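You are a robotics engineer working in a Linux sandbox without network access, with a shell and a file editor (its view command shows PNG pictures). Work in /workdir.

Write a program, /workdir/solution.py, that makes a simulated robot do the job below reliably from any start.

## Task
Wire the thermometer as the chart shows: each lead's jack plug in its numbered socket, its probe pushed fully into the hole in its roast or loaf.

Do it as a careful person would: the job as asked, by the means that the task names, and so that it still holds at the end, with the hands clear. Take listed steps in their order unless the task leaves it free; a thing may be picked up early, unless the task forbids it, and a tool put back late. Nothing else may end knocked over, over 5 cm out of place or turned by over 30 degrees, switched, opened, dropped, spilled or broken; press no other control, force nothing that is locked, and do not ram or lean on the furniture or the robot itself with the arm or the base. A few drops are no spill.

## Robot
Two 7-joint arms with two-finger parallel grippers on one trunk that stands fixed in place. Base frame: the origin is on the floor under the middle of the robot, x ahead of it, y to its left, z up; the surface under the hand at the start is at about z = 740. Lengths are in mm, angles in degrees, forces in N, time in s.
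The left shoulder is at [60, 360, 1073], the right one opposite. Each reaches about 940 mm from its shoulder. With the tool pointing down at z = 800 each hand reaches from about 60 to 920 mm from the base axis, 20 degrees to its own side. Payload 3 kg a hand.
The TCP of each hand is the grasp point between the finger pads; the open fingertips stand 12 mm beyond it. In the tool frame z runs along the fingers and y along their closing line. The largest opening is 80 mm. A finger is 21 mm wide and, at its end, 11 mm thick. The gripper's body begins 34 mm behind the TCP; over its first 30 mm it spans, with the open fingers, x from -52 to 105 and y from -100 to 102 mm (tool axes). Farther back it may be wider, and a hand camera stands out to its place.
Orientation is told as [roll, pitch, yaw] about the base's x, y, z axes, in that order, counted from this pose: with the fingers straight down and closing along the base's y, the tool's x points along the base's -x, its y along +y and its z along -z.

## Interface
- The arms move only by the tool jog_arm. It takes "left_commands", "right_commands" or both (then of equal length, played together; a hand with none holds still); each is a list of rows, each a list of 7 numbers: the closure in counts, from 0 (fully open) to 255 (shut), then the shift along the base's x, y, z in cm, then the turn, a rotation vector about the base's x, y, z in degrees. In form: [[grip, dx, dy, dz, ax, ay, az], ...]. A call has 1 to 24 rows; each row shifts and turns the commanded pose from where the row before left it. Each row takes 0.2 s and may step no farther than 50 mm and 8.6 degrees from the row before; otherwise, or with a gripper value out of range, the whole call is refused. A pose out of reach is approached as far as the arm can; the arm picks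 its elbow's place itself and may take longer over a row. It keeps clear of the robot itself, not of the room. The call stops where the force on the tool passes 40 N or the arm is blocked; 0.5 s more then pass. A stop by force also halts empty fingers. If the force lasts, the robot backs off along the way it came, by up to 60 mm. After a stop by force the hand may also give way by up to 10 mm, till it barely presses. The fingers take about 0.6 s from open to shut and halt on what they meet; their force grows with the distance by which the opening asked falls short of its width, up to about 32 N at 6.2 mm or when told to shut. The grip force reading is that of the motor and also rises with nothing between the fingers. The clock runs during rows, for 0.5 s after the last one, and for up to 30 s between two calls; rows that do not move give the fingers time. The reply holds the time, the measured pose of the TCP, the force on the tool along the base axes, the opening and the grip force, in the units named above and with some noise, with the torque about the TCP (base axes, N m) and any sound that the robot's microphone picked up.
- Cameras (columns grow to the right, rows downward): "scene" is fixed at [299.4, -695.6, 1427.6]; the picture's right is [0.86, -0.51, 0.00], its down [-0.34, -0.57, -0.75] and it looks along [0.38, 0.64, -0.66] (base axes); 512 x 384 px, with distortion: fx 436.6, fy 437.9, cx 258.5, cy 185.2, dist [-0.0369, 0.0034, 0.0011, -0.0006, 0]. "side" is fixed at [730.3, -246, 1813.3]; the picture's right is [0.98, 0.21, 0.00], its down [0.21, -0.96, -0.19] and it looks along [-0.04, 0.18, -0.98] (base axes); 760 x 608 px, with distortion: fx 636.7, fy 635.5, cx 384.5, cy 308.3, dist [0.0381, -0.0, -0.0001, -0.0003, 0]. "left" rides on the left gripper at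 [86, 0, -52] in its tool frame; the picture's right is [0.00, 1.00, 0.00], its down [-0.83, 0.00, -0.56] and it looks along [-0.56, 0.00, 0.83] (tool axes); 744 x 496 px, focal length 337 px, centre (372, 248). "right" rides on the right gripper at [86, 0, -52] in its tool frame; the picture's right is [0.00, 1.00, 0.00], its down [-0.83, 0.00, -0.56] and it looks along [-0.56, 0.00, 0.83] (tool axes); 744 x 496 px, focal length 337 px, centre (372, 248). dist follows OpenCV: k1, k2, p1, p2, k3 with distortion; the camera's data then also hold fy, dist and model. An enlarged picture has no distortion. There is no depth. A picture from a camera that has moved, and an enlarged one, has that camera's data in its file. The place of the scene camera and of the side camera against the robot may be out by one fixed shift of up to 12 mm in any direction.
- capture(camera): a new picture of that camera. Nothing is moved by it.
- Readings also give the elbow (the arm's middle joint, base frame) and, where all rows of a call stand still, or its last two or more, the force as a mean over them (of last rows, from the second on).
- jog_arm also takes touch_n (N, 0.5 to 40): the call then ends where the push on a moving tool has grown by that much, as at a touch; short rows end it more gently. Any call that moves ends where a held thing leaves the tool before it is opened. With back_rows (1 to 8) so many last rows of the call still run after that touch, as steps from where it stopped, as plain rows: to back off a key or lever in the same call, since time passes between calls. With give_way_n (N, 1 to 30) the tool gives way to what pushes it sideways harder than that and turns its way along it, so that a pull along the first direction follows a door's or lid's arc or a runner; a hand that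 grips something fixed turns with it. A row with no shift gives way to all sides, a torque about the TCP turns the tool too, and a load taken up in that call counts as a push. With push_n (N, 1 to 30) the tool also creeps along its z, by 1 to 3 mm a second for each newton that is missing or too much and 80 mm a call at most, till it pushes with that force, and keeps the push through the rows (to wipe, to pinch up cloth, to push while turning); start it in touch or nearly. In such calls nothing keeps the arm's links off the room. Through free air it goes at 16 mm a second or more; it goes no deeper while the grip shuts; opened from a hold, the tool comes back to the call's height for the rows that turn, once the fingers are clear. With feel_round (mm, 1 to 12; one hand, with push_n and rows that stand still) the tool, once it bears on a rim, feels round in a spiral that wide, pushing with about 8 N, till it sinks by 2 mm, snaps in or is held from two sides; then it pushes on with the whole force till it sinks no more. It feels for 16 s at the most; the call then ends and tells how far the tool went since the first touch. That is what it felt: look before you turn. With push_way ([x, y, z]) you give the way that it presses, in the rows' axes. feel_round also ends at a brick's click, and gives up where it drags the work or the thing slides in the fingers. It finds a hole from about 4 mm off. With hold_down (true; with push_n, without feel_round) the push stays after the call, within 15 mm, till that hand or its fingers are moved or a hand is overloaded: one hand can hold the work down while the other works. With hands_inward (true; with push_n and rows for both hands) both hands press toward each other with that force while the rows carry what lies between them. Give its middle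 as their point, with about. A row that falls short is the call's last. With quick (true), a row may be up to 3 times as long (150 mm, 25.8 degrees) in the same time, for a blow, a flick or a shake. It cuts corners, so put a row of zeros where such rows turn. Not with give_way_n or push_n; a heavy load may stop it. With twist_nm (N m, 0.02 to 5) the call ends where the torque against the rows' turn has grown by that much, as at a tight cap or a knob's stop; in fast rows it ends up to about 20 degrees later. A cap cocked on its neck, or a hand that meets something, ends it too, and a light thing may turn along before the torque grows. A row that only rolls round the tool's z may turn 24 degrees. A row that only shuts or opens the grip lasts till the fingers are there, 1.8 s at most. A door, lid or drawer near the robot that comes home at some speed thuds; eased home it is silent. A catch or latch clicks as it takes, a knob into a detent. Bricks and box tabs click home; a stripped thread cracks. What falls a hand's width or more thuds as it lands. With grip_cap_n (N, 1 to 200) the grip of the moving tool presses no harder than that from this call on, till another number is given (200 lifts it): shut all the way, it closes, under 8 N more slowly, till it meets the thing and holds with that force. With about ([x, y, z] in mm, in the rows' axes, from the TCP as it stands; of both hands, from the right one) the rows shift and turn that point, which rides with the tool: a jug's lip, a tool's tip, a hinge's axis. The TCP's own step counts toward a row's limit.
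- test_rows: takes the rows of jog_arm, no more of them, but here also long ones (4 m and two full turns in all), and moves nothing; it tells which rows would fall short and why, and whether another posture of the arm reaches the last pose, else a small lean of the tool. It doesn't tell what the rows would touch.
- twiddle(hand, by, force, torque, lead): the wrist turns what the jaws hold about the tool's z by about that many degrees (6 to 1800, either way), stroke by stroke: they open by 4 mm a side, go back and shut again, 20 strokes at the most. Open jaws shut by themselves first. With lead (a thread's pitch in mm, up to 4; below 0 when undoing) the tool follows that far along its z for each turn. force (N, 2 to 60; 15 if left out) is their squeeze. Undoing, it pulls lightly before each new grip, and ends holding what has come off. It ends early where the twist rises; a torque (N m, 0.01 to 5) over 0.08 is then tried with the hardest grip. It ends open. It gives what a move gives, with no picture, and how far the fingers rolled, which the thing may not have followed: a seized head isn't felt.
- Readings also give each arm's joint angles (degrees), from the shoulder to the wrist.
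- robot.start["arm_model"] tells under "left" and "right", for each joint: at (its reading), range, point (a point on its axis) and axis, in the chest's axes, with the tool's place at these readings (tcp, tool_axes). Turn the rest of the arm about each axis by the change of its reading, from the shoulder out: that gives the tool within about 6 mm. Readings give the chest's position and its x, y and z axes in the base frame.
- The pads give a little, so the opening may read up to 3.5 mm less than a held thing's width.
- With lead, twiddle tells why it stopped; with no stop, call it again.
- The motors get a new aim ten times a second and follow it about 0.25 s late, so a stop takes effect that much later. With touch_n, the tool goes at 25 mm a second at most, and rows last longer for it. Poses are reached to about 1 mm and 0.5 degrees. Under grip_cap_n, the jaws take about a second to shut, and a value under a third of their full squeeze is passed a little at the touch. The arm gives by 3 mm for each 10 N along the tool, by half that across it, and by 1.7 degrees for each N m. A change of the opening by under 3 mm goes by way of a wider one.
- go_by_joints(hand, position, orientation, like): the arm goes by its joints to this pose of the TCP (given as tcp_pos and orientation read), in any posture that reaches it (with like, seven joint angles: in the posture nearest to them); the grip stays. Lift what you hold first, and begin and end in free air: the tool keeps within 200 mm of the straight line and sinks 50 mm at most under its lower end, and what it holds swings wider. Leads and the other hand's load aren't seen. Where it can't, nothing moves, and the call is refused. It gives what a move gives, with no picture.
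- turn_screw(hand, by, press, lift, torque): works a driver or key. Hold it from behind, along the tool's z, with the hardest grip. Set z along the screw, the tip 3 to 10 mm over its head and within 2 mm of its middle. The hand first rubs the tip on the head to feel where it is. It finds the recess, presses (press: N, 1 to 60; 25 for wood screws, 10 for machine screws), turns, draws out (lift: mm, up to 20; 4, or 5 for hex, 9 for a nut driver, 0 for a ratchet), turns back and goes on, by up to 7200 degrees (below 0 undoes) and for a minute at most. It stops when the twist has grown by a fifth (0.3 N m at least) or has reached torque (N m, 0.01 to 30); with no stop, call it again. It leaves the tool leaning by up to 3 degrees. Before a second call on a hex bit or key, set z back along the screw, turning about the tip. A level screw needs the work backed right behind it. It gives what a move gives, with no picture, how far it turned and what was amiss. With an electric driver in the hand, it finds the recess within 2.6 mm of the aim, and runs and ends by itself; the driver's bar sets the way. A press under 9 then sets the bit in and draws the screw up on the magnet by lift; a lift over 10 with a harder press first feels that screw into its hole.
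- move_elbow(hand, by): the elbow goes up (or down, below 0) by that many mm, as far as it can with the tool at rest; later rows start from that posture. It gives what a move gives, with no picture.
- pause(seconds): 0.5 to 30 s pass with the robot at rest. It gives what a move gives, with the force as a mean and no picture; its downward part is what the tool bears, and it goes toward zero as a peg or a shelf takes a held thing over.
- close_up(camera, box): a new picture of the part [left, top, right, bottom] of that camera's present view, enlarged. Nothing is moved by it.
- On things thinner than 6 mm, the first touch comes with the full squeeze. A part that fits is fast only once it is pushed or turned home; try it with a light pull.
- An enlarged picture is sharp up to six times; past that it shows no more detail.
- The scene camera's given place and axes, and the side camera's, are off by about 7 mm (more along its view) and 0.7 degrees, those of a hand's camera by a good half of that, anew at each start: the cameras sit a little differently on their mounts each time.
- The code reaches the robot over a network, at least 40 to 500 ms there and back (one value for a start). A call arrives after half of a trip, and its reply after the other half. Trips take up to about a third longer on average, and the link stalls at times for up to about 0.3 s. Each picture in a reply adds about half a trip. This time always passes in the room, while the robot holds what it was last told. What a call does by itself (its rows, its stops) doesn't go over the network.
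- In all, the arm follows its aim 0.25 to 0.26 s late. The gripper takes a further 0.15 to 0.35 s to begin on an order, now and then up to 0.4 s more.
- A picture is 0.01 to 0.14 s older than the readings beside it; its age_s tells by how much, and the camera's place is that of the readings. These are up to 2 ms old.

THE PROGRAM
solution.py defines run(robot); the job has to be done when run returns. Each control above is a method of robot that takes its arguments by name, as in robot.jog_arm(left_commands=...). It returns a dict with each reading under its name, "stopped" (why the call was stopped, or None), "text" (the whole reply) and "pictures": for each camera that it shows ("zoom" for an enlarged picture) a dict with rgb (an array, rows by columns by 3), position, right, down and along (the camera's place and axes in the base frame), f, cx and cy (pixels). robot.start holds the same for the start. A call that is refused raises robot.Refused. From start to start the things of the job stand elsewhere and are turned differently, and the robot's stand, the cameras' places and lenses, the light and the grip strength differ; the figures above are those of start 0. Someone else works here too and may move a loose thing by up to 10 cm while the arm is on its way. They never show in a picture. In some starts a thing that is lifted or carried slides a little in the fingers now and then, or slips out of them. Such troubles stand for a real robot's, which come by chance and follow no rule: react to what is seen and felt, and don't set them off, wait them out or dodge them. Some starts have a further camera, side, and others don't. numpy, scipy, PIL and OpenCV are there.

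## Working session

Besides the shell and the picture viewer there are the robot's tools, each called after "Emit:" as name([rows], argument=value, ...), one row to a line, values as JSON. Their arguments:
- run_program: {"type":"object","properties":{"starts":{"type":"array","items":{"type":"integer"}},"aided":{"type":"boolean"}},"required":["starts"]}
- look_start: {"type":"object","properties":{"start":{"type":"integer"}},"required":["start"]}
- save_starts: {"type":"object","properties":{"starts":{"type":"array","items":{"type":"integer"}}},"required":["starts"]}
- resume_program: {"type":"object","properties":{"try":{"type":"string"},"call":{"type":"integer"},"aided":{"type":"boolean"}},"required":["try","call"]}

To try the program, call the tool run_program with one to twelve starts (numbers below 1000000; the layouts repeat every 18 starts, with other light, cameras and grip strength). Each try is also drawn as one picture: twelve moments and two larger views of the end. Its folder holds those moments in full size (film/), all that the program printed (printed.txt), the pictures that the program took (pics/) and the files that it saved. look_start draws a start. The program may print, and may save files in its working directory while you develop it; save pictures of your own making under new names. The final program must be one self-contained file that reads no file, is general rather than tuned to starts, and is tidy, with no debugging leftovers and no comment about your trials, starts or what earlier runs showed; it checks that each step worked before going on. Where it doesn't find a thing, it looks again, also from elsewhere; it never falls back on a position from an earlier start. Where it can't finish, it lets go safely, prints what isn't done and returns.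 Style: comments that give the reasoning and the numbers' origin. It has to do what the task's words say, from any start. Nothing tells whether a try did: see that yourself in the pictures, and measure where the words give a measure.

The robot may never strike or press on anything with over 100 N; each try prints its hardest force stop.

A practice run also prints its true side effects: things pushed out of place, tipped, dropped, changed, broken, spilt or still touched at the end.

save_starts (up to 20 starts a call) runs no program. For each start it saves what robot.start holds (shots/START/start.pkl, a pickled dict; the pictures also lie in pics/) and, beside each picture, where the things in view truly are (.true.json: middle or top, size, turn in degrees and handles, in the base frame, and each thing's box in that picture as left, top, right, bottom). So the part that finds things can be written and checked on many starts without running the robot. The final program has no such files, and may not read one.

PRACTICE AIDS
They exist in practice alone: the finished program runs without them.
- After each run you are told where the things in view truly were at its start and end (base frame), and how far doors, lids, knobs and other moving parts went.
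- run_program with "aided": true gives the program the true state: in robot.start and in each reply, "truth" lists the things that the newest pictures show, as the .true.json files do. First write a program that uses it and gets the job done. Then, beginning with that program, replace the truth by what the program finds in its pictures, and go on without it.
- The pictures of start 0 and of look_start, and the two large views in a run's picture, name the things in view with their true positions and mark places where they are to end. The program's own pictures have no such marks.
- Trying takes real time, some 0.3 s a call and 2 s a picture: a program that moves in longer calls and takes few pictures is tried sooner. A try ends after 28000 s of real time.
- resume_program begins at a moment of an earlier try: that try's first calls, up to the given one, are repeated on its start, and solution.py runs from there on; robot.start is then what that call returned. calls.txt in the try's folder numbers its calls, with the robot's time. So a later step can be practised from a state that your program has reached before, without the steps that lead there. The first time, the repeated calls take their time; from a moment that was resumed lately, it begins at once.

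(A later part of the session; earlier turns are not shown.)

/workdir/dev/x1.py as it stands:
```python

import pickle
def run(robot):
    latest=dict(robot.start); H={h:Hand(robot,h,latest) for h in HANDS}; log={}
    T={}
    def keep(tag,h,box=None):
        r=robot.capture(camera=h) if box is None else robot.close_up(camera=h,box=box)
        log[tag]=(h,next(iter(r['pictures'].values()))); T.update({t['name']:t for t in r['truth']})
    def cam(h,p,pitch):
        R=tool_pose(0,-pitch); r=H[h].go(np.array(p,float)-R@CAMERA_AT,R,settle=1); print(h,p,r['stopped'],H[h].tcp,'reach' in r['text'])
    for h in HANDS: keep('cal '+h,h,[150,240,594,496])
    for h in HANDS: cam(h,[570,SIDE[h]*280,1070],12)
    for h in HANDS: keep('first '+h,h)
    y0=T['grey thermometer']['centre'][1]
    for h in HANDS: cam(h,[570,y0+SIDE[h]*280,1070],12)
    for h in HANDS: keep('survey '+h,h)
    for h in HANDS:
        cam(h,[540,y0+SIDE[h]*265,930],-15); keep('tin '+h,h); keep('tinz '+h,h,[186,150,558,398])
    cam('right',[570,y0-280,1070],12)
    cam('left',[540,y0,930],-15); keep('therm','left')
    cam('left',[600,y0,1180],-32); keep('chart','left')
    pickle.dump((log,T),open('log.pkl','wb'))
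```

Emit:
resume_program(try="023_start0", call=46, aided=true)

```text
start 0: the program ran to its end; ended at 98 s after 13 calls; force stops 0; side effects: th unit is still touched; th blue lead jack is still touched; picture: runs/024_start0/film.png
truly, at the start (base frame, mm): blue probe lead middle [671.0, -105.0, 742.0]; blue jack plug middle [672.0, 166.0, 746.0], turned -179.0 degrees; blue probe middle [675.0, -400.0, 747.0], turned -1.0 degrees; yellow probe lead middle [606.0, 49.0, 743.0]; yellow jack plug middle [569.0, -219.0, 746.0], turned -103.0 degrees; yellow probe middle [647.0, 342.0, 747.0], turned -9.0 degrees; green probe lead middle [662.0, -2.0, 744.0]; green jack plug middle [693.0, -263.0, 746.0], turned 169.0 degrees; green probe middle [599.0, 286.0, 747.0], turned 3.0 degrees; red probe lead middle [565.0, -77.0, 742.0]; red jack plug middle [543.0, 194.0, 746.0], turned -174.0 degrees; red probe middle [588.0, -372.0, 747.0], turned 4.0 degrees; pork roast middle [854.0, -252.0, 782.0], turned -101.0 degrees; meat loaf middle [830.0, -390.0, 780.0], turned -101.0 degrees; roasting tin middle [843.0, -321.0, 749.0], turned -101.0 degrees; grey thermometer middle [813.0, -40.0, 804.0], turned -90.0 degrees
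truly, at the end (base frame, mm): blue probe lead middle [665.0, -109.0, 753.0]; blue jack plug middle [740.0, 16.0, 789.0], turned -142.0 degrees; blue probe middle [666.0, -387.0, 748.0], turned -180.0 degrees; yellow probe lead middle [606.0, 49.0, 743.0]; yellow jack plug middle [569.0, -219.0, 747.0], turned -84.0 degrees; yellow probe middle [647.0, 342.0, 748.0], turned 173.0 degrees; green probe lead middle [654.0, -3.0, 744.0]; green jack plug middle [694.0, -266.0, 747.0], turned -9.0 degrees; green probe middle [599.0, 286.0, 748.0], turned 9.0 degrees; red probe lead middle [565.0, -77.0, 742.0]; red jack plug middle [543.0, 194.0, 746.0], turned -174.0 degrees; red probe middle [588.0, -372.0, 747.0], turned 4.0 degrees; grey thermometer middle [814.0, -40.0, 804.0], turned -90.0 degrees; bread loaf middle [868.0, 164.0, 794.0], turned -84.0 degrees; roasting tin middle [858.0, 233.0, 749.0], turned -84.0 degrees; pork roast middle [854.0, -252.0, 782.0], turned -101.0 degrees
[13] time: 96.2
left_tcp_pos: [730.2, 17.2, 798.4]
left_orientation: [-1.7, -20.2, -0.8]
left_wrist_force: [-6.0, 1.8, 0.8]
left_mean force: [-4.45, 0.58, -0.19]
left_torque: [0.12, -0.23, 0.07]
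left_gripper_width: 10.9
left_finger_force: 32.2
left_joint angles: [35.9, 50.9, -9.6, 90.1, -2.9, 21.1, 32.5]
left_elbow: [308.4, 198.5, 1211.8]
right_tcp_pos: [642.2, -318.4, 1000.2]
right_orientation: [-0.3, 11.5, -0.6]
right_wrist_force: [-0.5, 0.5, 0.4]
right_mean force: [-0.01, -0.06, 0.06]
right_torque: [0.01, 0.01, 0.02]
right_gripper_width: 79.9
right_finger_force: 0.1
right_joint angles: [1.4, 16.
```

```bash
cd /workdir; ls runs | tail -1; cut -c1-170 runs/$(ls runs | tail -1)/log.txt | grep -v PRINT | head -14
```

```text
024_start0
[1] force l 4 g 255 [0 0 0] -> [729.6 15.7 800.4] [0 -20 0] F [-1.4 0.3 -0.2] w 10.9 T [739 17 789] 88
[2] l 6 g 255 [0 0 0] push_=2.5 give_=1 -> [729.9 15.4 800.2] [0 -20 0] F [-2.1 1 -0.1] w 10.9 T [739 16 789] 89
[3] force l 4 g 255 [0 0 0] -> [729.9 15.4 800.2] [0 -20 0] F [-2.7 1.4 -0.1] w 10.9 T [739 16 789] 89
[4] l 6 g 255 [0 0 0] push_=2.5 give_=1 -> [729.9 15.7 800.2] [0 -21 0] F [-2.3 -0.8 -0.4] w 10.9 T [739 16 789] 89
[5] force l 4 g 255 [0 0 0] -> [729.9 15.7 800.2] [0 -21 0] F [-2.5 -1 -0.3] w 10.9 T [739 16 789] 89
[6] l 6 g 255 [0 0 0] push_=3.5 give_=1 -> [730.1 15.5 800.1] [0 -21 0] F [-4.1 0.3 -0.1] w 10.9 T [740 16 789] 89
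[7] force l 4 g 255 [0 0 0] -> [730.1 15.5 800.1] [0 -21 0] F [-4.5 1 0.3] w 10.9 T [740 16 789] 89
[8] l 6 g 255 [0 0 0] push_=3.5 give_=1 -> [730 15.6 800.1] [0 -21 0] F [-3.3 0.4 -0.2] w 10.9 T [739 16 789] 89
[9] force l 4 g 255 [0 0 0] -> [729.9 15.6 800.1] [0 -20 0] F [-1.6 -0.1 -0.2] w 10.9 T [739 16 789] 89
[10] l 6 g 255 [0 0 0] push_=4.5 give_=1 -> [731.4 17 799 ] [0 -21 0] F [-4.3 0.3 0 ] w 10.9 T [740 17 789] 89
[11] force l 4 g 255 [0 0 0] -> [731.4 17 799 ] [0 -21 0] F [-4.1 0.4 -0.1] w 10.9 T [740 17 789] 89
[12] l 6 g 255 [0 0 0] push_=4.5 give_=1 -> [730.2 17.2 798.4] [-2 -20 -1] F [-4.5 0.6 -0.2] w 10.9 T [740 16 789] 88
[13] force l 4 g 255 [0 0 0] -> [730.2 17.2 798.4] [-2 -20 -1] F [-6.1 0.8 0.3] w 10.9 T [740 16 789] 88
left_tcp_pos: [730.2, 17.2, 798.4]
```

```bash
cd /workdir && grep -l -i -E "lean|tilt" runs/*/printed.txt | head -20; for f in dev/e[5-9].py dev/e1[0-2].py; do echo "== $f $(grep -c '' $f) $(grep -m1 -E 'for ' $f | cut -c1-150)"; done; for r in runs/00[1-9]*; do echo "$r $(wc -l < $r/printed.txt) $(head -c 150 $r/printed.txt | tr '\n' '|')"; done
```

```text
runs/002_start0/printed.txt
runs/005_start0/printed.txt
runs/006_start0/printed.txt
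runs/007_start3/printed.txt
runs/008_start3/printed.txt
runs/010_start3/printed.txt
runs/020_start0/printed.txt
runs/020_start11/printed.txt
runs/020_start13/printed.txt
runs/020_start2/printed.txt
runs/020_start5/printed.txt
runs/020_start6/printed.txt
== dev/e5.py 31     for th in (0,10,20,30,35,42,50):
== dev/e6.py 28     for th,z,x in ((0,800,700),(10,795,710),(20,795,720),(30,795,730),(35,795,735),(0,840,720),(0,820,700)):
== dev/e7.py 15     for dy,dz in ((0,0),(0,1),(0,-1),(1,0),(-1,0)):
== dev/e8.py 24     for cam in ('scene','left','right'):
== dev/e9.py 38 
== dev/e10.py 15     for i in range(30):
== dev/e11.py 32     for q,S in poses:
== dev/e12.py 24     for i in range(3):
runs/002_start0 35 dict_keys(['stopped', 'text', 'time', 'left_tcp_pos', 'left_orientation', 'left_wrist_force', 'left_torque', 'left_gripper_width', 'left_finger_force'
runs/003_start0 100 move right [ 500 -450 1000] err [-0.1 -1.3  3. ] [0.2 0.  0. ] F [-0.4, -0.3, 0.2] stop None t 2.0 pics [] dt 1.1|move left [650. -40. 900.] err [-0.6
runs/004_start0 3 move right [ 500 -450 1000] err [-0.4 -0.6  2.1] [ 0.1 -0.1  0. ] F [0.6, 1.0, 0.0] stop None t 1.8 pics [] dt 1.0|move left [650 -40 900] err [ 0.5 -
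runs/005_start0 41 1 move [ 500. -450. 1000.] right [499.9, -451.2, 1002.1] [0.1, -0.2, 0.1] F [0.7, 1.0, -0.1] w 79.9 0.0  |[543. 194. 746.] 94.76364169072617|2 move [5
runs/006_start0 138 1 move [ 500.  450. 1000.] left [499.8, 449.1, 1000.0] [-0.2, -0.1, 0.0] F [0.4, -0.4, -0.8] w 80.0 0.0  |2 grip right [633.2, -268.0, 1056.6] [0.0, -
runs/007_start3 52 1 move [ 500.  450. 1000.] left [492.8, 451.7, 1002.8] [-0.1, -0.2, 0.0] F [-0.1, -1.4, 0.0] w 80.1 0.2  |2 grip right [546.4, -163.3, 1045.2] [0.0, 0
runs/008_start3 50 1 move [715.  29. 795.] right [715.0, 27.9, 794.7] [-0.5, -33.8, 0.2] F [-0.6, 0.2, -0.4] w 11.2 22.9  |{'name': 'yellow jack plug', 'centre': [730.0,
runs/009_start3 84 1 move [715.   29.  799.5] right [714.7, 28.5, 799.1] [-0.4, -27.3, 0.3] F [-0.9, 0.4, -0.3] w 11.2 22.9  |    [('plug', [729.0, 28.0, 788.0], 168.0, 
```

```bash
cd /workdir && cat dev/e5.py | cut -c1-200; grep -i -E "lean|tilt|touch" runs/005_start0/printed.txt | cut -c1-160 | head -12; echo; grep -i -E "^(lean|tilt|roll|th)|=>" runs/006_start0/printed.txt | cut -c1-160 | head -30
```

```text
def run(robot):
    b=Bot(robot); h='right'
    b.move('left',[500,450,1000])
    b.setgrip(h,250)
    for th in (0,10,20,30,35,42,50):
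        R=rpy2R([0,-th,0])
        b.move(h,[640,-490,810],R)
        for k in range(2):
            b.move(h,[640,-490,745],R,touch_n=2,step=3); print('TABLE',th,b.pose(h)[0])
            b.rel(h,[0,0,6])
        b.rel(h,[0,0,30])
    b.move(h,[640,-40,850],rpy2R([0,0,0]))
    for th,z in ((0,800),(10,795),(20,795),(25,795),(30,795),(35,795),(0,835),(0,815),(0,825)):
        R=rpy2R([0,-th,0])
        b.move(h,[700,-40,z],R)
        for k in range(2):
            b.move(h,[765,-40,z],R,touch_n=2,step=3); print('FACE',th,b.pose(h)[0])
            b.rel(h,[-6,0,0])
        b.rel(h,[-20,0,0])
    b.snap(h,'t'); print(b.T()['grey thermometer'])
    b.move(h,[600,-200,900],rpy2R([0,0,0]))
    b.setgrip(h,0)
    for c,k in (('yellow','jack plug'),('red','probe'),('blue','probe'),('green','jack plug')):
        cen,yaw=b.end(c,k)
        R=rpy2R([0,15,yaw+90])
        cam=cen+[0,0,200]-200*np.tan(np.radians(0))*np.array([1,0,0])
        p=cam-R@[86,0,-52]
        b.move(h,p,R); b.call('pause',seconds=.5)
        u=372;v=248-337*np.tan(np.radians(19))
        b.snap(h,k,[u-105,v-70,u+105,v+70])
    save('log',b.log)
the left tool went since the first touch: [45.7, -8.7, 7.3]
{'name': 'red jack plug', 'centre': [785.0, -104.0, 792.0], 'size': [12.0, 12.0, 50.0], 'yaw': 37.0, 'tilt': 94, 'foot_top_z': [784.0, 801.0]} {'name': 'grey th
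{'name': 'red jack plug', 'centre': [788.0, -99.0, 747.0], 'size': [12.0, 12.0, 50.0], 'yaw': -126.0, 'tilt': 90, 'foot_top_z': [740.0, 753.0]} {'name': 'grey t
```

```bash
cd /workdir && grep -h -E "^(TABLE|FACE)" runs/*/printed.txt | cut -c1-80 | awk '{printf "%s; ", $0} END {print ""}' | cut -c1-3000
```

```text
TABLE 0 [ 641.6 -490.3  752.7]; TABLE 0 [ 639.2 -490.6  751.9]; TABLE 10 [ 640.7 -489.1  754.4]; TABLE 10 [ 639.1 -491.2  753.7]; TABLE 20 [ 640.  -489.8  754.7]; TABLE 20 [ 640.9 -490.4  754.7]; TABLE 30 [ 639.3 -489.2  754.8]; TABLE 30 [ 639.5 -489.6  755.7]; TABLE 35 [ 639.8 -489.6  756.6]; TABLE 35 [ 640.8 -490.8  755.7]; TABLE 42 [ 640.5 -488.   791.9]; TABLE 42 [ 640.8 -488.8  792.3]; TABLE 50 [ 640.8 -490.5  838.9]; TABLE 50 [ 640.9 -490.6  837.8]; FACE 0 [766.  -39.8 893.1]; FACE 0 [766.  -40.6 893.8]; FACE 10 [767.1 -40.2 889.2]; FACE 10 [767.5 -41.3 887.6]; FACE 20 [766.2 -40.6 887.5]; FACE 20 [768.5 -40.6 887.3]; FACE 25 [768.1 -39.8 887.9]; FACE 25 [768.7 -39.6 888. ]; FACE 30 [768.8 -40.5 887.8]; FACE 30 [770.5 -40.8 888. ]; FACE 35 [771.2 -39.9 887.4]; FACE 35 [772.2 -40.2 886.6]; FACE 0 [770.9 -40.7 926.8]; FACE 0 [770.7 -39.7 928.5]; FACE 0 [773.4 -39.2 908.6]; FACE 0 [772.4 -40.7 908.9]; FACE 0 [772.6 -39.9 917.5]; FACE 0 [772.7 -39.7 918.2]; FACE 0 [708.6  12.  801.1] [25.3, 55.8, 6.2, 73.1, -6.6, 51.4, 33.0]; FACE 10 [718.8   9.2 796. ] [28.2, 53.9, 2.1, 79.9, -10.8, 38.0, 37.4]; FACE 20 [729.6   9.1 792.8] [32.7, 53.4, -4.0, 84.7, -15.7, 25.5, 44.0]; FACE 30 [740.5  11.  795.7] [40.2, 54.9, -14.2, 86.9, -20.8, 14.7, 53.6]; FACE 35 [745.9   8.7 794.9] [44.5, 56.6, -20.5, 87.8, -22.6, 9.2, 58.7]; FACE 0 [738.8   9.5 838.9] [25.1, 58.2, 5.6, 62.5, -5.3, 59.4, 31.0]; FACE 0 [710.9  11.1 820.5] [25.8, 54.3, 5.5, 72.6, -5.7, 53.5, 32.2]; 
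```

```bash
cd /workdir && for r in runs/01[0-9]* runs/02[01]*; do echo "$r $(wc -l < $r/printed.txt) $(head -c 110 $r/printed.txt | tr '\n' '|')"; done | awk '!s[substr($1,1,8)]++'; grep -n -i "camera" dev/e1[0-7].py dev/e[6-9].py dev/x1.py | cut -c1-160 | head
```

```text
runs/010_start3 26 4 move [ 500.  450. 1000.] left [492.8, 452.6, 1002.4] [-0.2, -0.1, -0.1] F [-0.2, -0.5, -0.8] w 80.1 0.1  |{'
runs/011_start3 16 [649.1 -27.6 925.4] [ -0.  -28.5 -60.8]|1 move [649.1 -27.6 925.4] left [644.9, -26.2, 925.5] [-0.1, -28.4, -6
runs/012_start3 122 2 move [ 688.  -188.7  789.2] right [687.7, -187.6, 792.5] [-0.2, -15.3, -1.1] F [0.4, 0.7, -0.3] w 12.8 22.9 
runs/014_start3 19 1 move [ 420. -480. 1000.] right [417.6, -480.7, 1001.2] [0.0, 0.0, 0.0] F [0.5, -0.4, -0.4] w 79.9 0.1  |2 mo
runs/015_start3 22 1 move [ 420. -480. 1000.] right [418.2, -480.8, 1000.4] [0.0, 0.0, 0.0] F [0.7, -0.4, -0.5] w 79.9 0.1  |[577
runs/016_start3 43 3 move [724.8 -48.9 796.8] left [727.0, -48.6, 797.2] [-0.3, -22.2, 0.2] F [-0.7, 0.6, 0.7] w 10.9 23.9  | [-1
runs/017_start3 44 3 cap left [732.1, -46.1, 797.0] [0.0, -22.3, -0.1] F [-1.8, -1.1, 0.6] w 12.0 2.9  |    [('plug', [745.0, -47
runs/018_start3 32 4 move [670. 330. 900.] left [663.3, 332.1, 902.6] [-0.1, 10.4, 0.1] F [-0.3, -0.3, -0.6] w 80.1 0.1  |6 move 
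runs/019_start3 29 4 move [630. 352. 900.] left [626.0, 354.3, 903.1] [0.1, 9.9, 0.2] F [-0.1, -0.5, 0.1] w 80.1 0.1  |6 move [70
runs/020_start0 13 1 move [ 480.  380. 1050.] left [480.5, 379.6, 1051.2] [-0.1, -0.1, -0.1] F [-0.3, -0.2, -0.4] w 80.0 0.2  |2 
runs/021_start0 9 left [570, 280, 1070] None [ 644.9  279.3 1002.1] False|right [570, -280, 1070] None [ 642.4 -281.  1003.8] Fa
dev/e12.py:6:    b.last=dict(b.last,truth=b.call('capture',camera='scene')['truth']+b.call('capture',camera='left')['truth'])
dev/e15.py:6:    b.last=dict(b.last,truth=b.call('capture',camera='scene')['truth']+b.call('capture',camera='left')['truth']+b.call('capture',camera='right')['t
dev/e16.py:10:    b.last=dict(b.last,truth=b.call('capture',camera='scene')['truth']+b.call('capture',camera='left')['truth']+b.call('capture',camera='right')['
dev/e17.py:5:    b.last=dict(b.last,truth=b.call('capture',camera='scene')['truth']+b.call('capture',camera='left')['truth']+b.call('capture',camera='right')['t
dev/e8.py:5:        r=b.call('capture',camera=cam)
dev/e8.py:11:                r=b.call('capture',camera=h)
dev/e9.py:22:    b.last=dict(b.last,truth=b.call('capture',camera='scene')['truth'])
dev/x1.py:7:        r=robot.capture(camera=h) if box is None else robot.close_up(camera=h,box=box)
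dev/x1.py:10:        R=tool_pose(0,-pitch); r=H[h].go(np.array(p,float)-R@CAMERA_AT,R,settle=1); print(h,p,r['stopped'],H[h].tcp,'reach' in r['text'])
```

```bash
cd /workdir && cut -c1-150 runs/014_start3/printed.txt | head -20; cut -c1-150 runs/015_start3/printed.txt | head -22; sed -n 1,16p runs/008_start3/calls.txt | tr '\n' ' '; grep -E "^[0-9]+ (move|grip|down|touch)" runs/007_start3/printed.txt | cut -c1-130 | head -14
```

```text
1 move [ 420. -480. 1000.] right [417.6, -480.7, 1001.2] [0.0, 0.0, 0.0] F [0.5, -0.4, -0.4] w 79.9 0.1  
2 move [550. 300. 950.] left [549.9, 297.9, 950.6] [-0.1, -0.1, 0.0] F [-0.7, 0.3, 0.9] w 80.1 0.0  
left hand would fall short: row 1, 2 (row 1: the arm is stretched; short by 65.0 mm and 12.0 degrees; no clear posture reaches the last pose from here
10 -110  . . . . . . . | X . . . . . . |
10  -90  . . . . . . . | X . . . . . . |
10    0  . . . . . . . | X . . . . . . |
10   60  . . . . . . . | X . . . . . . |
10   90  X . . . . . . | X X . . . . . |
10  110  X X . . . . . | X X . . . . . |
25 -110  . . . . . . . | X . . . . . . |
25  -90  . . . . . . . | X . . . . . . |
25    0  . . . . . . . | X . . . . . . |
25   60  X . . . . . . | X X . . . . . |
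25   90  X . . . . . . | X X . . . . . |
25  110  X X . . . . . | X X X . . . . |
ins 15  X X . . . . . | X X X . . . . | X X X X . . . |
ins 25  X . . . . . . | X X . . . . . | X X X . . . . |
ins 40  X . . . . . . | X . . . . . . | X X . . . . . |
every row is in reach
1 move [ 420. -480. 1000.] right [418.2, -480.8, 1000.4] [0.0, 0.0, 0.0] F [0.7, -0.4, -0.5] w 79.9 0.1  
[577. 251. 746.] 87.51044707800085
4 move [576.4 238.  855. ] left [576.6, 237.2, 851.1] [0.1, -21.9, 87.5] F [0.4, -0.7, 0.1] w 23.2 0.1  
5 move [576.4 238.  785. ] left [574.2, 239.0, 783.6] [0.2, -21.9, 87.5] F [-0.2, -0.4, -1.0] w 23.2 0.2  
7 move [576.4 238.  761. ] left [576.3, 238.3, 758.7] [0.2, -21.9, 87.5] F [-0.7, 0.6, 0.4] w 23.2 0.0  
9 move [576.4 238.  749. ] left [575.5, 237.5, 754.7] [0.2, -21.9, 87.3] F [0.9, 0.7, -1.2] w 23.1 0.0 stopped in row 7 (left hand): the force on the 
10 move [575.5 237.5 755.2] left [576.0, 239.3, 756.8] [0.2, -21.9, 87.3] F [0.5, -0.1, 0.1] w 23.2 0.0  
12 grip left [575.9, 239.2, 756.7] [0.2, -21.9, 87.3] F [0.1, -0.2, -0.8] w 11.0 22.6  
    [('plug', [577.0, 252.0, 746.0], 91.0, 91), ('thermometer', [813.0, 10.0, 804.0], -90.0, 0)]
14 move [575.5 237.5 815.2] left [576.3, 237.0, 816.4] [0.3, -21.9, 87.4] F [0.2, 0.6, -0.9] w 11.0 22.8  
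    [('plug', [577.0, 250.0, 806.0], 93.0, 91), ('thermometer', [813.0, 10.0, 804.0], -90.0, 0)]
16 move [660. -47. 820.] left [659.4, -44.7, 822.6] [-0.3, -22.5, 0.4] F [-0.8, -0.2, -0.1] w 11.0 22.9  
19 move [712. -47. 797.] left [711.8, -43.4, 796.5] [-0.2, -22.1, 0.0] F [0.4, 0.4, 0.4] w 11.0 23.2  
    [('plug', [725.0, -44.0, 787.0], -11.0, 91), ('thermometer', [813.0, 10.0, 804.0], -90.0, 0)]
21 move [712. -50. 798.] left [710.0, -47.6, 799.2] [-0.2, -22.1, 0.0] F [-0.1, -0.1, 0.7] w 11.0 23.1  
    [('plug', [724.0, -47.0, 789.0], -10.0, 91), ('thermometer', [813.0, 10.0, 804.0], -90.0, 0)]
23 move [712. -50. 797.] left [710.0, -47.6, 799.2] [-0.2, -22.1, 0.0] F [-0.1, -0.3, 0.0] w 11.0 23.2  
    [('plug', [724.0, -47.0, 789.0], -9.0, 91), ('thermometer', [813.0, 10.0, 804.0], -90.0, 0)]
25 move [712. -50. 796.] left [711.0, -48.5, 798.2] [-0.1, -22.1, 0.0] F [-0.1, -0.5, -0.2] w 11.0 23.6  
    [('plug', [724.0, -49.0, 788.0], -9.0, 91), ('thermometer', [813.0, 10.0, 804.0], -90.0, 0)]
27 move [736. -50. 796.] left [726.4, -48.5, 796.1] [-0.1, -22.1, 0.1] F [0.7, -0.4, 1.1] w 11.0 22.7 stopped in row 16 (left hand): the force on the 
    [('plug', [739.0, -49.0, 787.0], -7.0, 91), ('thermometer', [813.0, 10.0, 804.0], -90.0, 0)]
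1 2.0 s jog_arm 2 4.0 s jog_arm 3 6.2 s jog_arm 4 7.3 s jog_arm 5 8.3 s jog_arm 6 10.4 s jog_arm 7 11.4 s jog_arm 8 12.6 s jog_arm 9 13.6 s jog_arm 10 16.2 s jog_arm 11 17.2 s jog_arm 12 18.2 s jog_arm 13 19.3 s jog_arm 14 21.5 s jog_arm 15 22.6 s jog_arm 16 23.8 s jog_arm 1 move [ 500.  450. 1000.] left [492.8, 451.7, 1002.8] [-0.1, -0.2, 0.0] F [-0.1, -1.4, 0.0] w 80.1 0.2  
2 grip right [546.4, -163.3, 1045.2] [0.0, 0.0, -0.1] F [-0.4, -0.2, -0.7] w 2.3 0.1  
3 move [640.  10. 850.] right [641.1, 10.2, 853.2] [-0.1, 0.1, -0.1] F [0.2, 0.3, 0.8] w 2.3 0.1  
4 move [690.  10. 800.] right [690.9, 11.1, 799.8] [0.0, 0.1, 0.0] F [-0.4, 0.2, 0.6] w 2.3 0.0  
5 move [700.  10. 800.] right [700.4, 9.8, 800.3] [0.0, 0.0, -0.1] F [1.1, -0.2, 0.0] w 2.3 0.0  
6 move [765.  10. 800.] right [708.6, 12.0, 801.1] [0.1, -0.1, 0.0] F [0.0, -0.3, 0.0] w 2.3 0.0 stopped in row 6 (right hand): th
7 move [688.6  12.  801.1] right [688.2, 11.2, 798.9] [0.0, -0.1, -0.1] F [0.0, 0.0, -0.9] w 2.3 0.0  
8 move [690.  10. 795.] right [691.0, 8.1, 794.9] [-0.1, -10.1, -0.1] F [0.5, 0.2, 0.6] w 2.3 0.0  
9 move [710.  10. 795.] right [709.4, 9.1, 795.8] [-0.1, -9.7, -0.1] F [-0.4, 0.3, 0.4] w 2.3 0.0  
10 move [765.  10. 795.] right [718.8, 9.2, 796.0] [0.0, -10.0, -0.1] F [-1.0, -0.3, 0.3] w 2.3 0.1 stopped in row 9 (right hand):
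11 move [698.8   9.2 796. ] right [698.7, 10.0, 793.9] [0.0, -10.0, -0.1] F [0.7, -0.4, 0.3] w 2.3 0.0  
12 move [690.  10. 795.] right [690.6, 11.8, 791.9] [0.2, -19.8, 0.0] F [-0.1, 0.8, -0.7] w 2.3 0.1  
13 move [720.  10. 795.] right [721.0, 7.9, 795.8] [0.1, -19.7, 0.0] F [-0.1, 0.1, -0.3] w 2.3 0.0  
14 move [765.  10. 795.] right [729.6, 9.1, 792.8] [0.2, -19.8, -0.1] F [0.1, -0.1, 0.6] w 2.3 0.0 stopped in row 8 (right hand): 
```

```bash
cd /workdir && sed -n 15,60p runs/007_start3/printed.txt | cut -c1-150 | tail -16; grep -v "^ " runs/006_start0/printed.txt | grep -E "TABLE (35|42|50)" -B2 | cut -c1-200 | head -14; grep -E "^[0-9]+ (move|grip)" runs/005_start0/printed.txt | cut -c1-170 | sed -n 2,10p
```

```text
FACE 0 [710.9  11.1 820.5] [25.8, 54.3, 5.5, 72.6, -5.7, 53.5, 32.2]
31 move [690.9  11.1 820.5] right [690.3, 10.4, 820.5] [-0.1, 0.1, 0.3] F [-0.5, -0.3, 0.0] w 2.3 0.0  
{'name': 'grey thermometer', 'centre': [813.0, 10.0, 804.0], 'size': [170.0, 100.0, 128.0], 'yaw': -90.0, 'tilt': 0, 'foot_top_z': [740.0, 868.0]}
33 move [ 600. -200.  900.] right [601.3, -198.8, 899.7] [0.0, 0.1, 0.3] F [-0.5, -0.8, -0.3] w 2.3 0.1  
[ 583. -209.  746.] -92.38594403038883
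34 move [ 583.6 -195.   856. ] right [583.2, -195.0, 855.5] [-0.2, -29.4, -92.4] F [0.0, -0.4, -0.4] w 23.4 0.0  
35 move [ 583.6 -195.   762. ] right [583.7, -197.6, 762.1] [-0.2, -29.7, -92.3] F [0.3, -0.2, 1.1] w 23.4 0.0  
37 move [ 583.6 -195.   750. ] right [582.5, -194.7, 755.8] [-0.3, -29.6, -92.1] F [0.1, 0.2, 0.2] w 23.4 0.0 stopped in row 10 (right hand): the forc
38 move [ 582.5 -194.7  756.3] right [582.0, -194.2, 756.3] [-0.3, -29.6, -92.1] F [0.3, 0.0, 0.1] w 23.4 0.0  
40 grip right [582.1, -194.1, 756.3] [-0.3, -29.6, -92.1] F [0.2, -0.8, -0.6] w 11.2 22.5  
42 move [ 582.5 -194.7  816.3] right [583.7, -194.9, 818.9] [-0.3, -29.6, -92.1] F [0.5, -0.4, 0.1] w 11.2 23.0  
44 move [640.  29. 830.] right [640.7, 30.1, 829.4] [0.4, -30.4, -0.3] F [0.0, 1.1, -0.3] w 11.2 23.0  
47 move [705.  29. 785.] right [705.1, 28.3, 786.0] [0.4, -30.3, -0.3] F [-0.2, -0.5, 1.0] w 11.2 22.7  
{'name': 'yellow jack plug', 'centre': [719.0, 29.0, 775.0], 'size': [12.0, 12.0, 50.0], 'yaw': -174.0, 'tilt': 94, 'foot_top_z': [767.0, 782.0]}
49 move [715.  29. 795.] right [714.6, 29.4, 796.9] [0.3, -30.3, -0.3] F [-0.1, -0.3, -0.6] w 11.2 22.7  
{'name': 'yellow jack plug', 'centre': [729.0, 29.0, 784.0], 'size': [12.0, 12.0, 50.0], 'yaw': -175.0, 'tilt': 94, 'foot_top_z': [776.0, 792.0]}
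27 move [ 640. -490.  810.] right [639.4, -490.9, 808.8] [0.3, -34.9, -0.3] F [-0.3, -0.4, 0.3] w 1.3 0.0  {'stops so far': '1, the hardest at 40 N'}
28 move [ 640. -490.  745.] right [639.8, -489.6, 756.6] [0.4, -34.9, -0.3] F [1.3, 0.0, -0.4] w 1.3 0.0 stopped in row 20 (right hand): the force on the tool changed by as mu {'stops so far': '1, the
TABLE 35 [ 639.8 -489.6  756.6]
29 move [ 639.8 -489.6  762.6] right [641.8, -490.2, 761.4] [0.4, -34.9, -0.3] F [0.6, -0.8, 0.4] w 1.3 0.1  {'stops so far': '1, the hardest at 40 N'}
30 move [ 640. -490.  745.] right [640.8, -490.8, 755.7] [0.4, -34.9, -0.3] F [-0.3, -0.4, -1.1] w 1.3 0.1 stopped in row 4 (right hand): the force on the tool changed by as muc {'stops so far': '1, t
TABLE 35 [ 640.8 -490.8  755.7]
--
33 move [ 640. -490.  810.] right [640.9, -489.0, 809.2] [-0.3, -42.0, -0.2] F [-0.2, 0.9, 0.2] w 1.3 0.0  {'stops so far': '1, the hardest at 40 N'}
34 move [ 640. -490.  745.] right [640.5, -488.0, 791.9] [-0.1, -42.0, 0.4] F [0.6, 0.9, 0.3] w 1.3 0.0  {'right hand out of reach, approached as far as the arm can': 'row 8 (row 8: joint 6 at its end
TABLE 42 [ 640.5 -488.   791.9]
35 move [ 640. -490.  751.] right [638.8, -490.8, 797.7] [-0.1, -42.0, 0.4] F [0.0, 0.2, -0.2] w 1.3 0.0  {'stops so far': '1, the hardest at 40 N'}
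36 move [ 640. -490.  745.] right [640.8, -488.8, 792.3] [-0.1, -42.0, 0.4] F [0.2, 0.6, 0.8] w 1.3 0.1  {'stops so far': '1, the hardest at 40 N'}
TABLE 42 [ 640.8 -488.8  792.3]
--
2 move [543.7 185.  856. ] left [544.9, 186.2, 857.2] [-0.2, -19.8, 94.9] F [0.2, 0.8, 0.5] w 27.1 0.0  
3 move [543.7 185.  776. ] left [542.8, 184.4, 775.3] [0.2, -20.0, 94.8] F [0.5, 0.2, -0.5] w 27.1 0.2  
5 move [543.7 185.  750. ] left [543.1, 184.3, 754.9] [0.2, -20.1, 94.8] F [-0.1, 0.7, -0.4] w 27.1 0.1 stopped in row 9 (left hand): the force on the tool changed by as 
6 move [543.1 184.3 755.6] left [544.2, 185.2, 755.7] [0.1, -20.1, 94.8] F [0.3, -0.8, 0.3] w 27.1 0.0  
8 grip left [544.1, 185.1, 755.7] [0.2, -20.1, 94.8] F [0.2, 0.4, 0.7] w 10.7 32.2  
10 move [543.1 184.3 815.6] left [544.3, 186.5, 816.0] [0.2, -20.1, 94.8] F [0.2, -0.9, -1.5] w 10.7 32.5  
12 move [640. -97. 830.] left [639.6, -95.6, 828.8] [-0.2, -19.9, 0.4] F [0.0, -0.8, -1.0] w 10.8 32.0  
15 move [700. -97. 795.] left [699.4, -94.1, 794.3] [-0.4, -20.0, -0.1] F [-0.2, -0.8, -0.2] w 10.8 31.9  
18 move [720. -97. 795.] left [720.4, -94.7, 793.2] [-0.2, -19.9, -0.1] F [-0.8, -0.5, 0.0] w 10.8 31.9  
```

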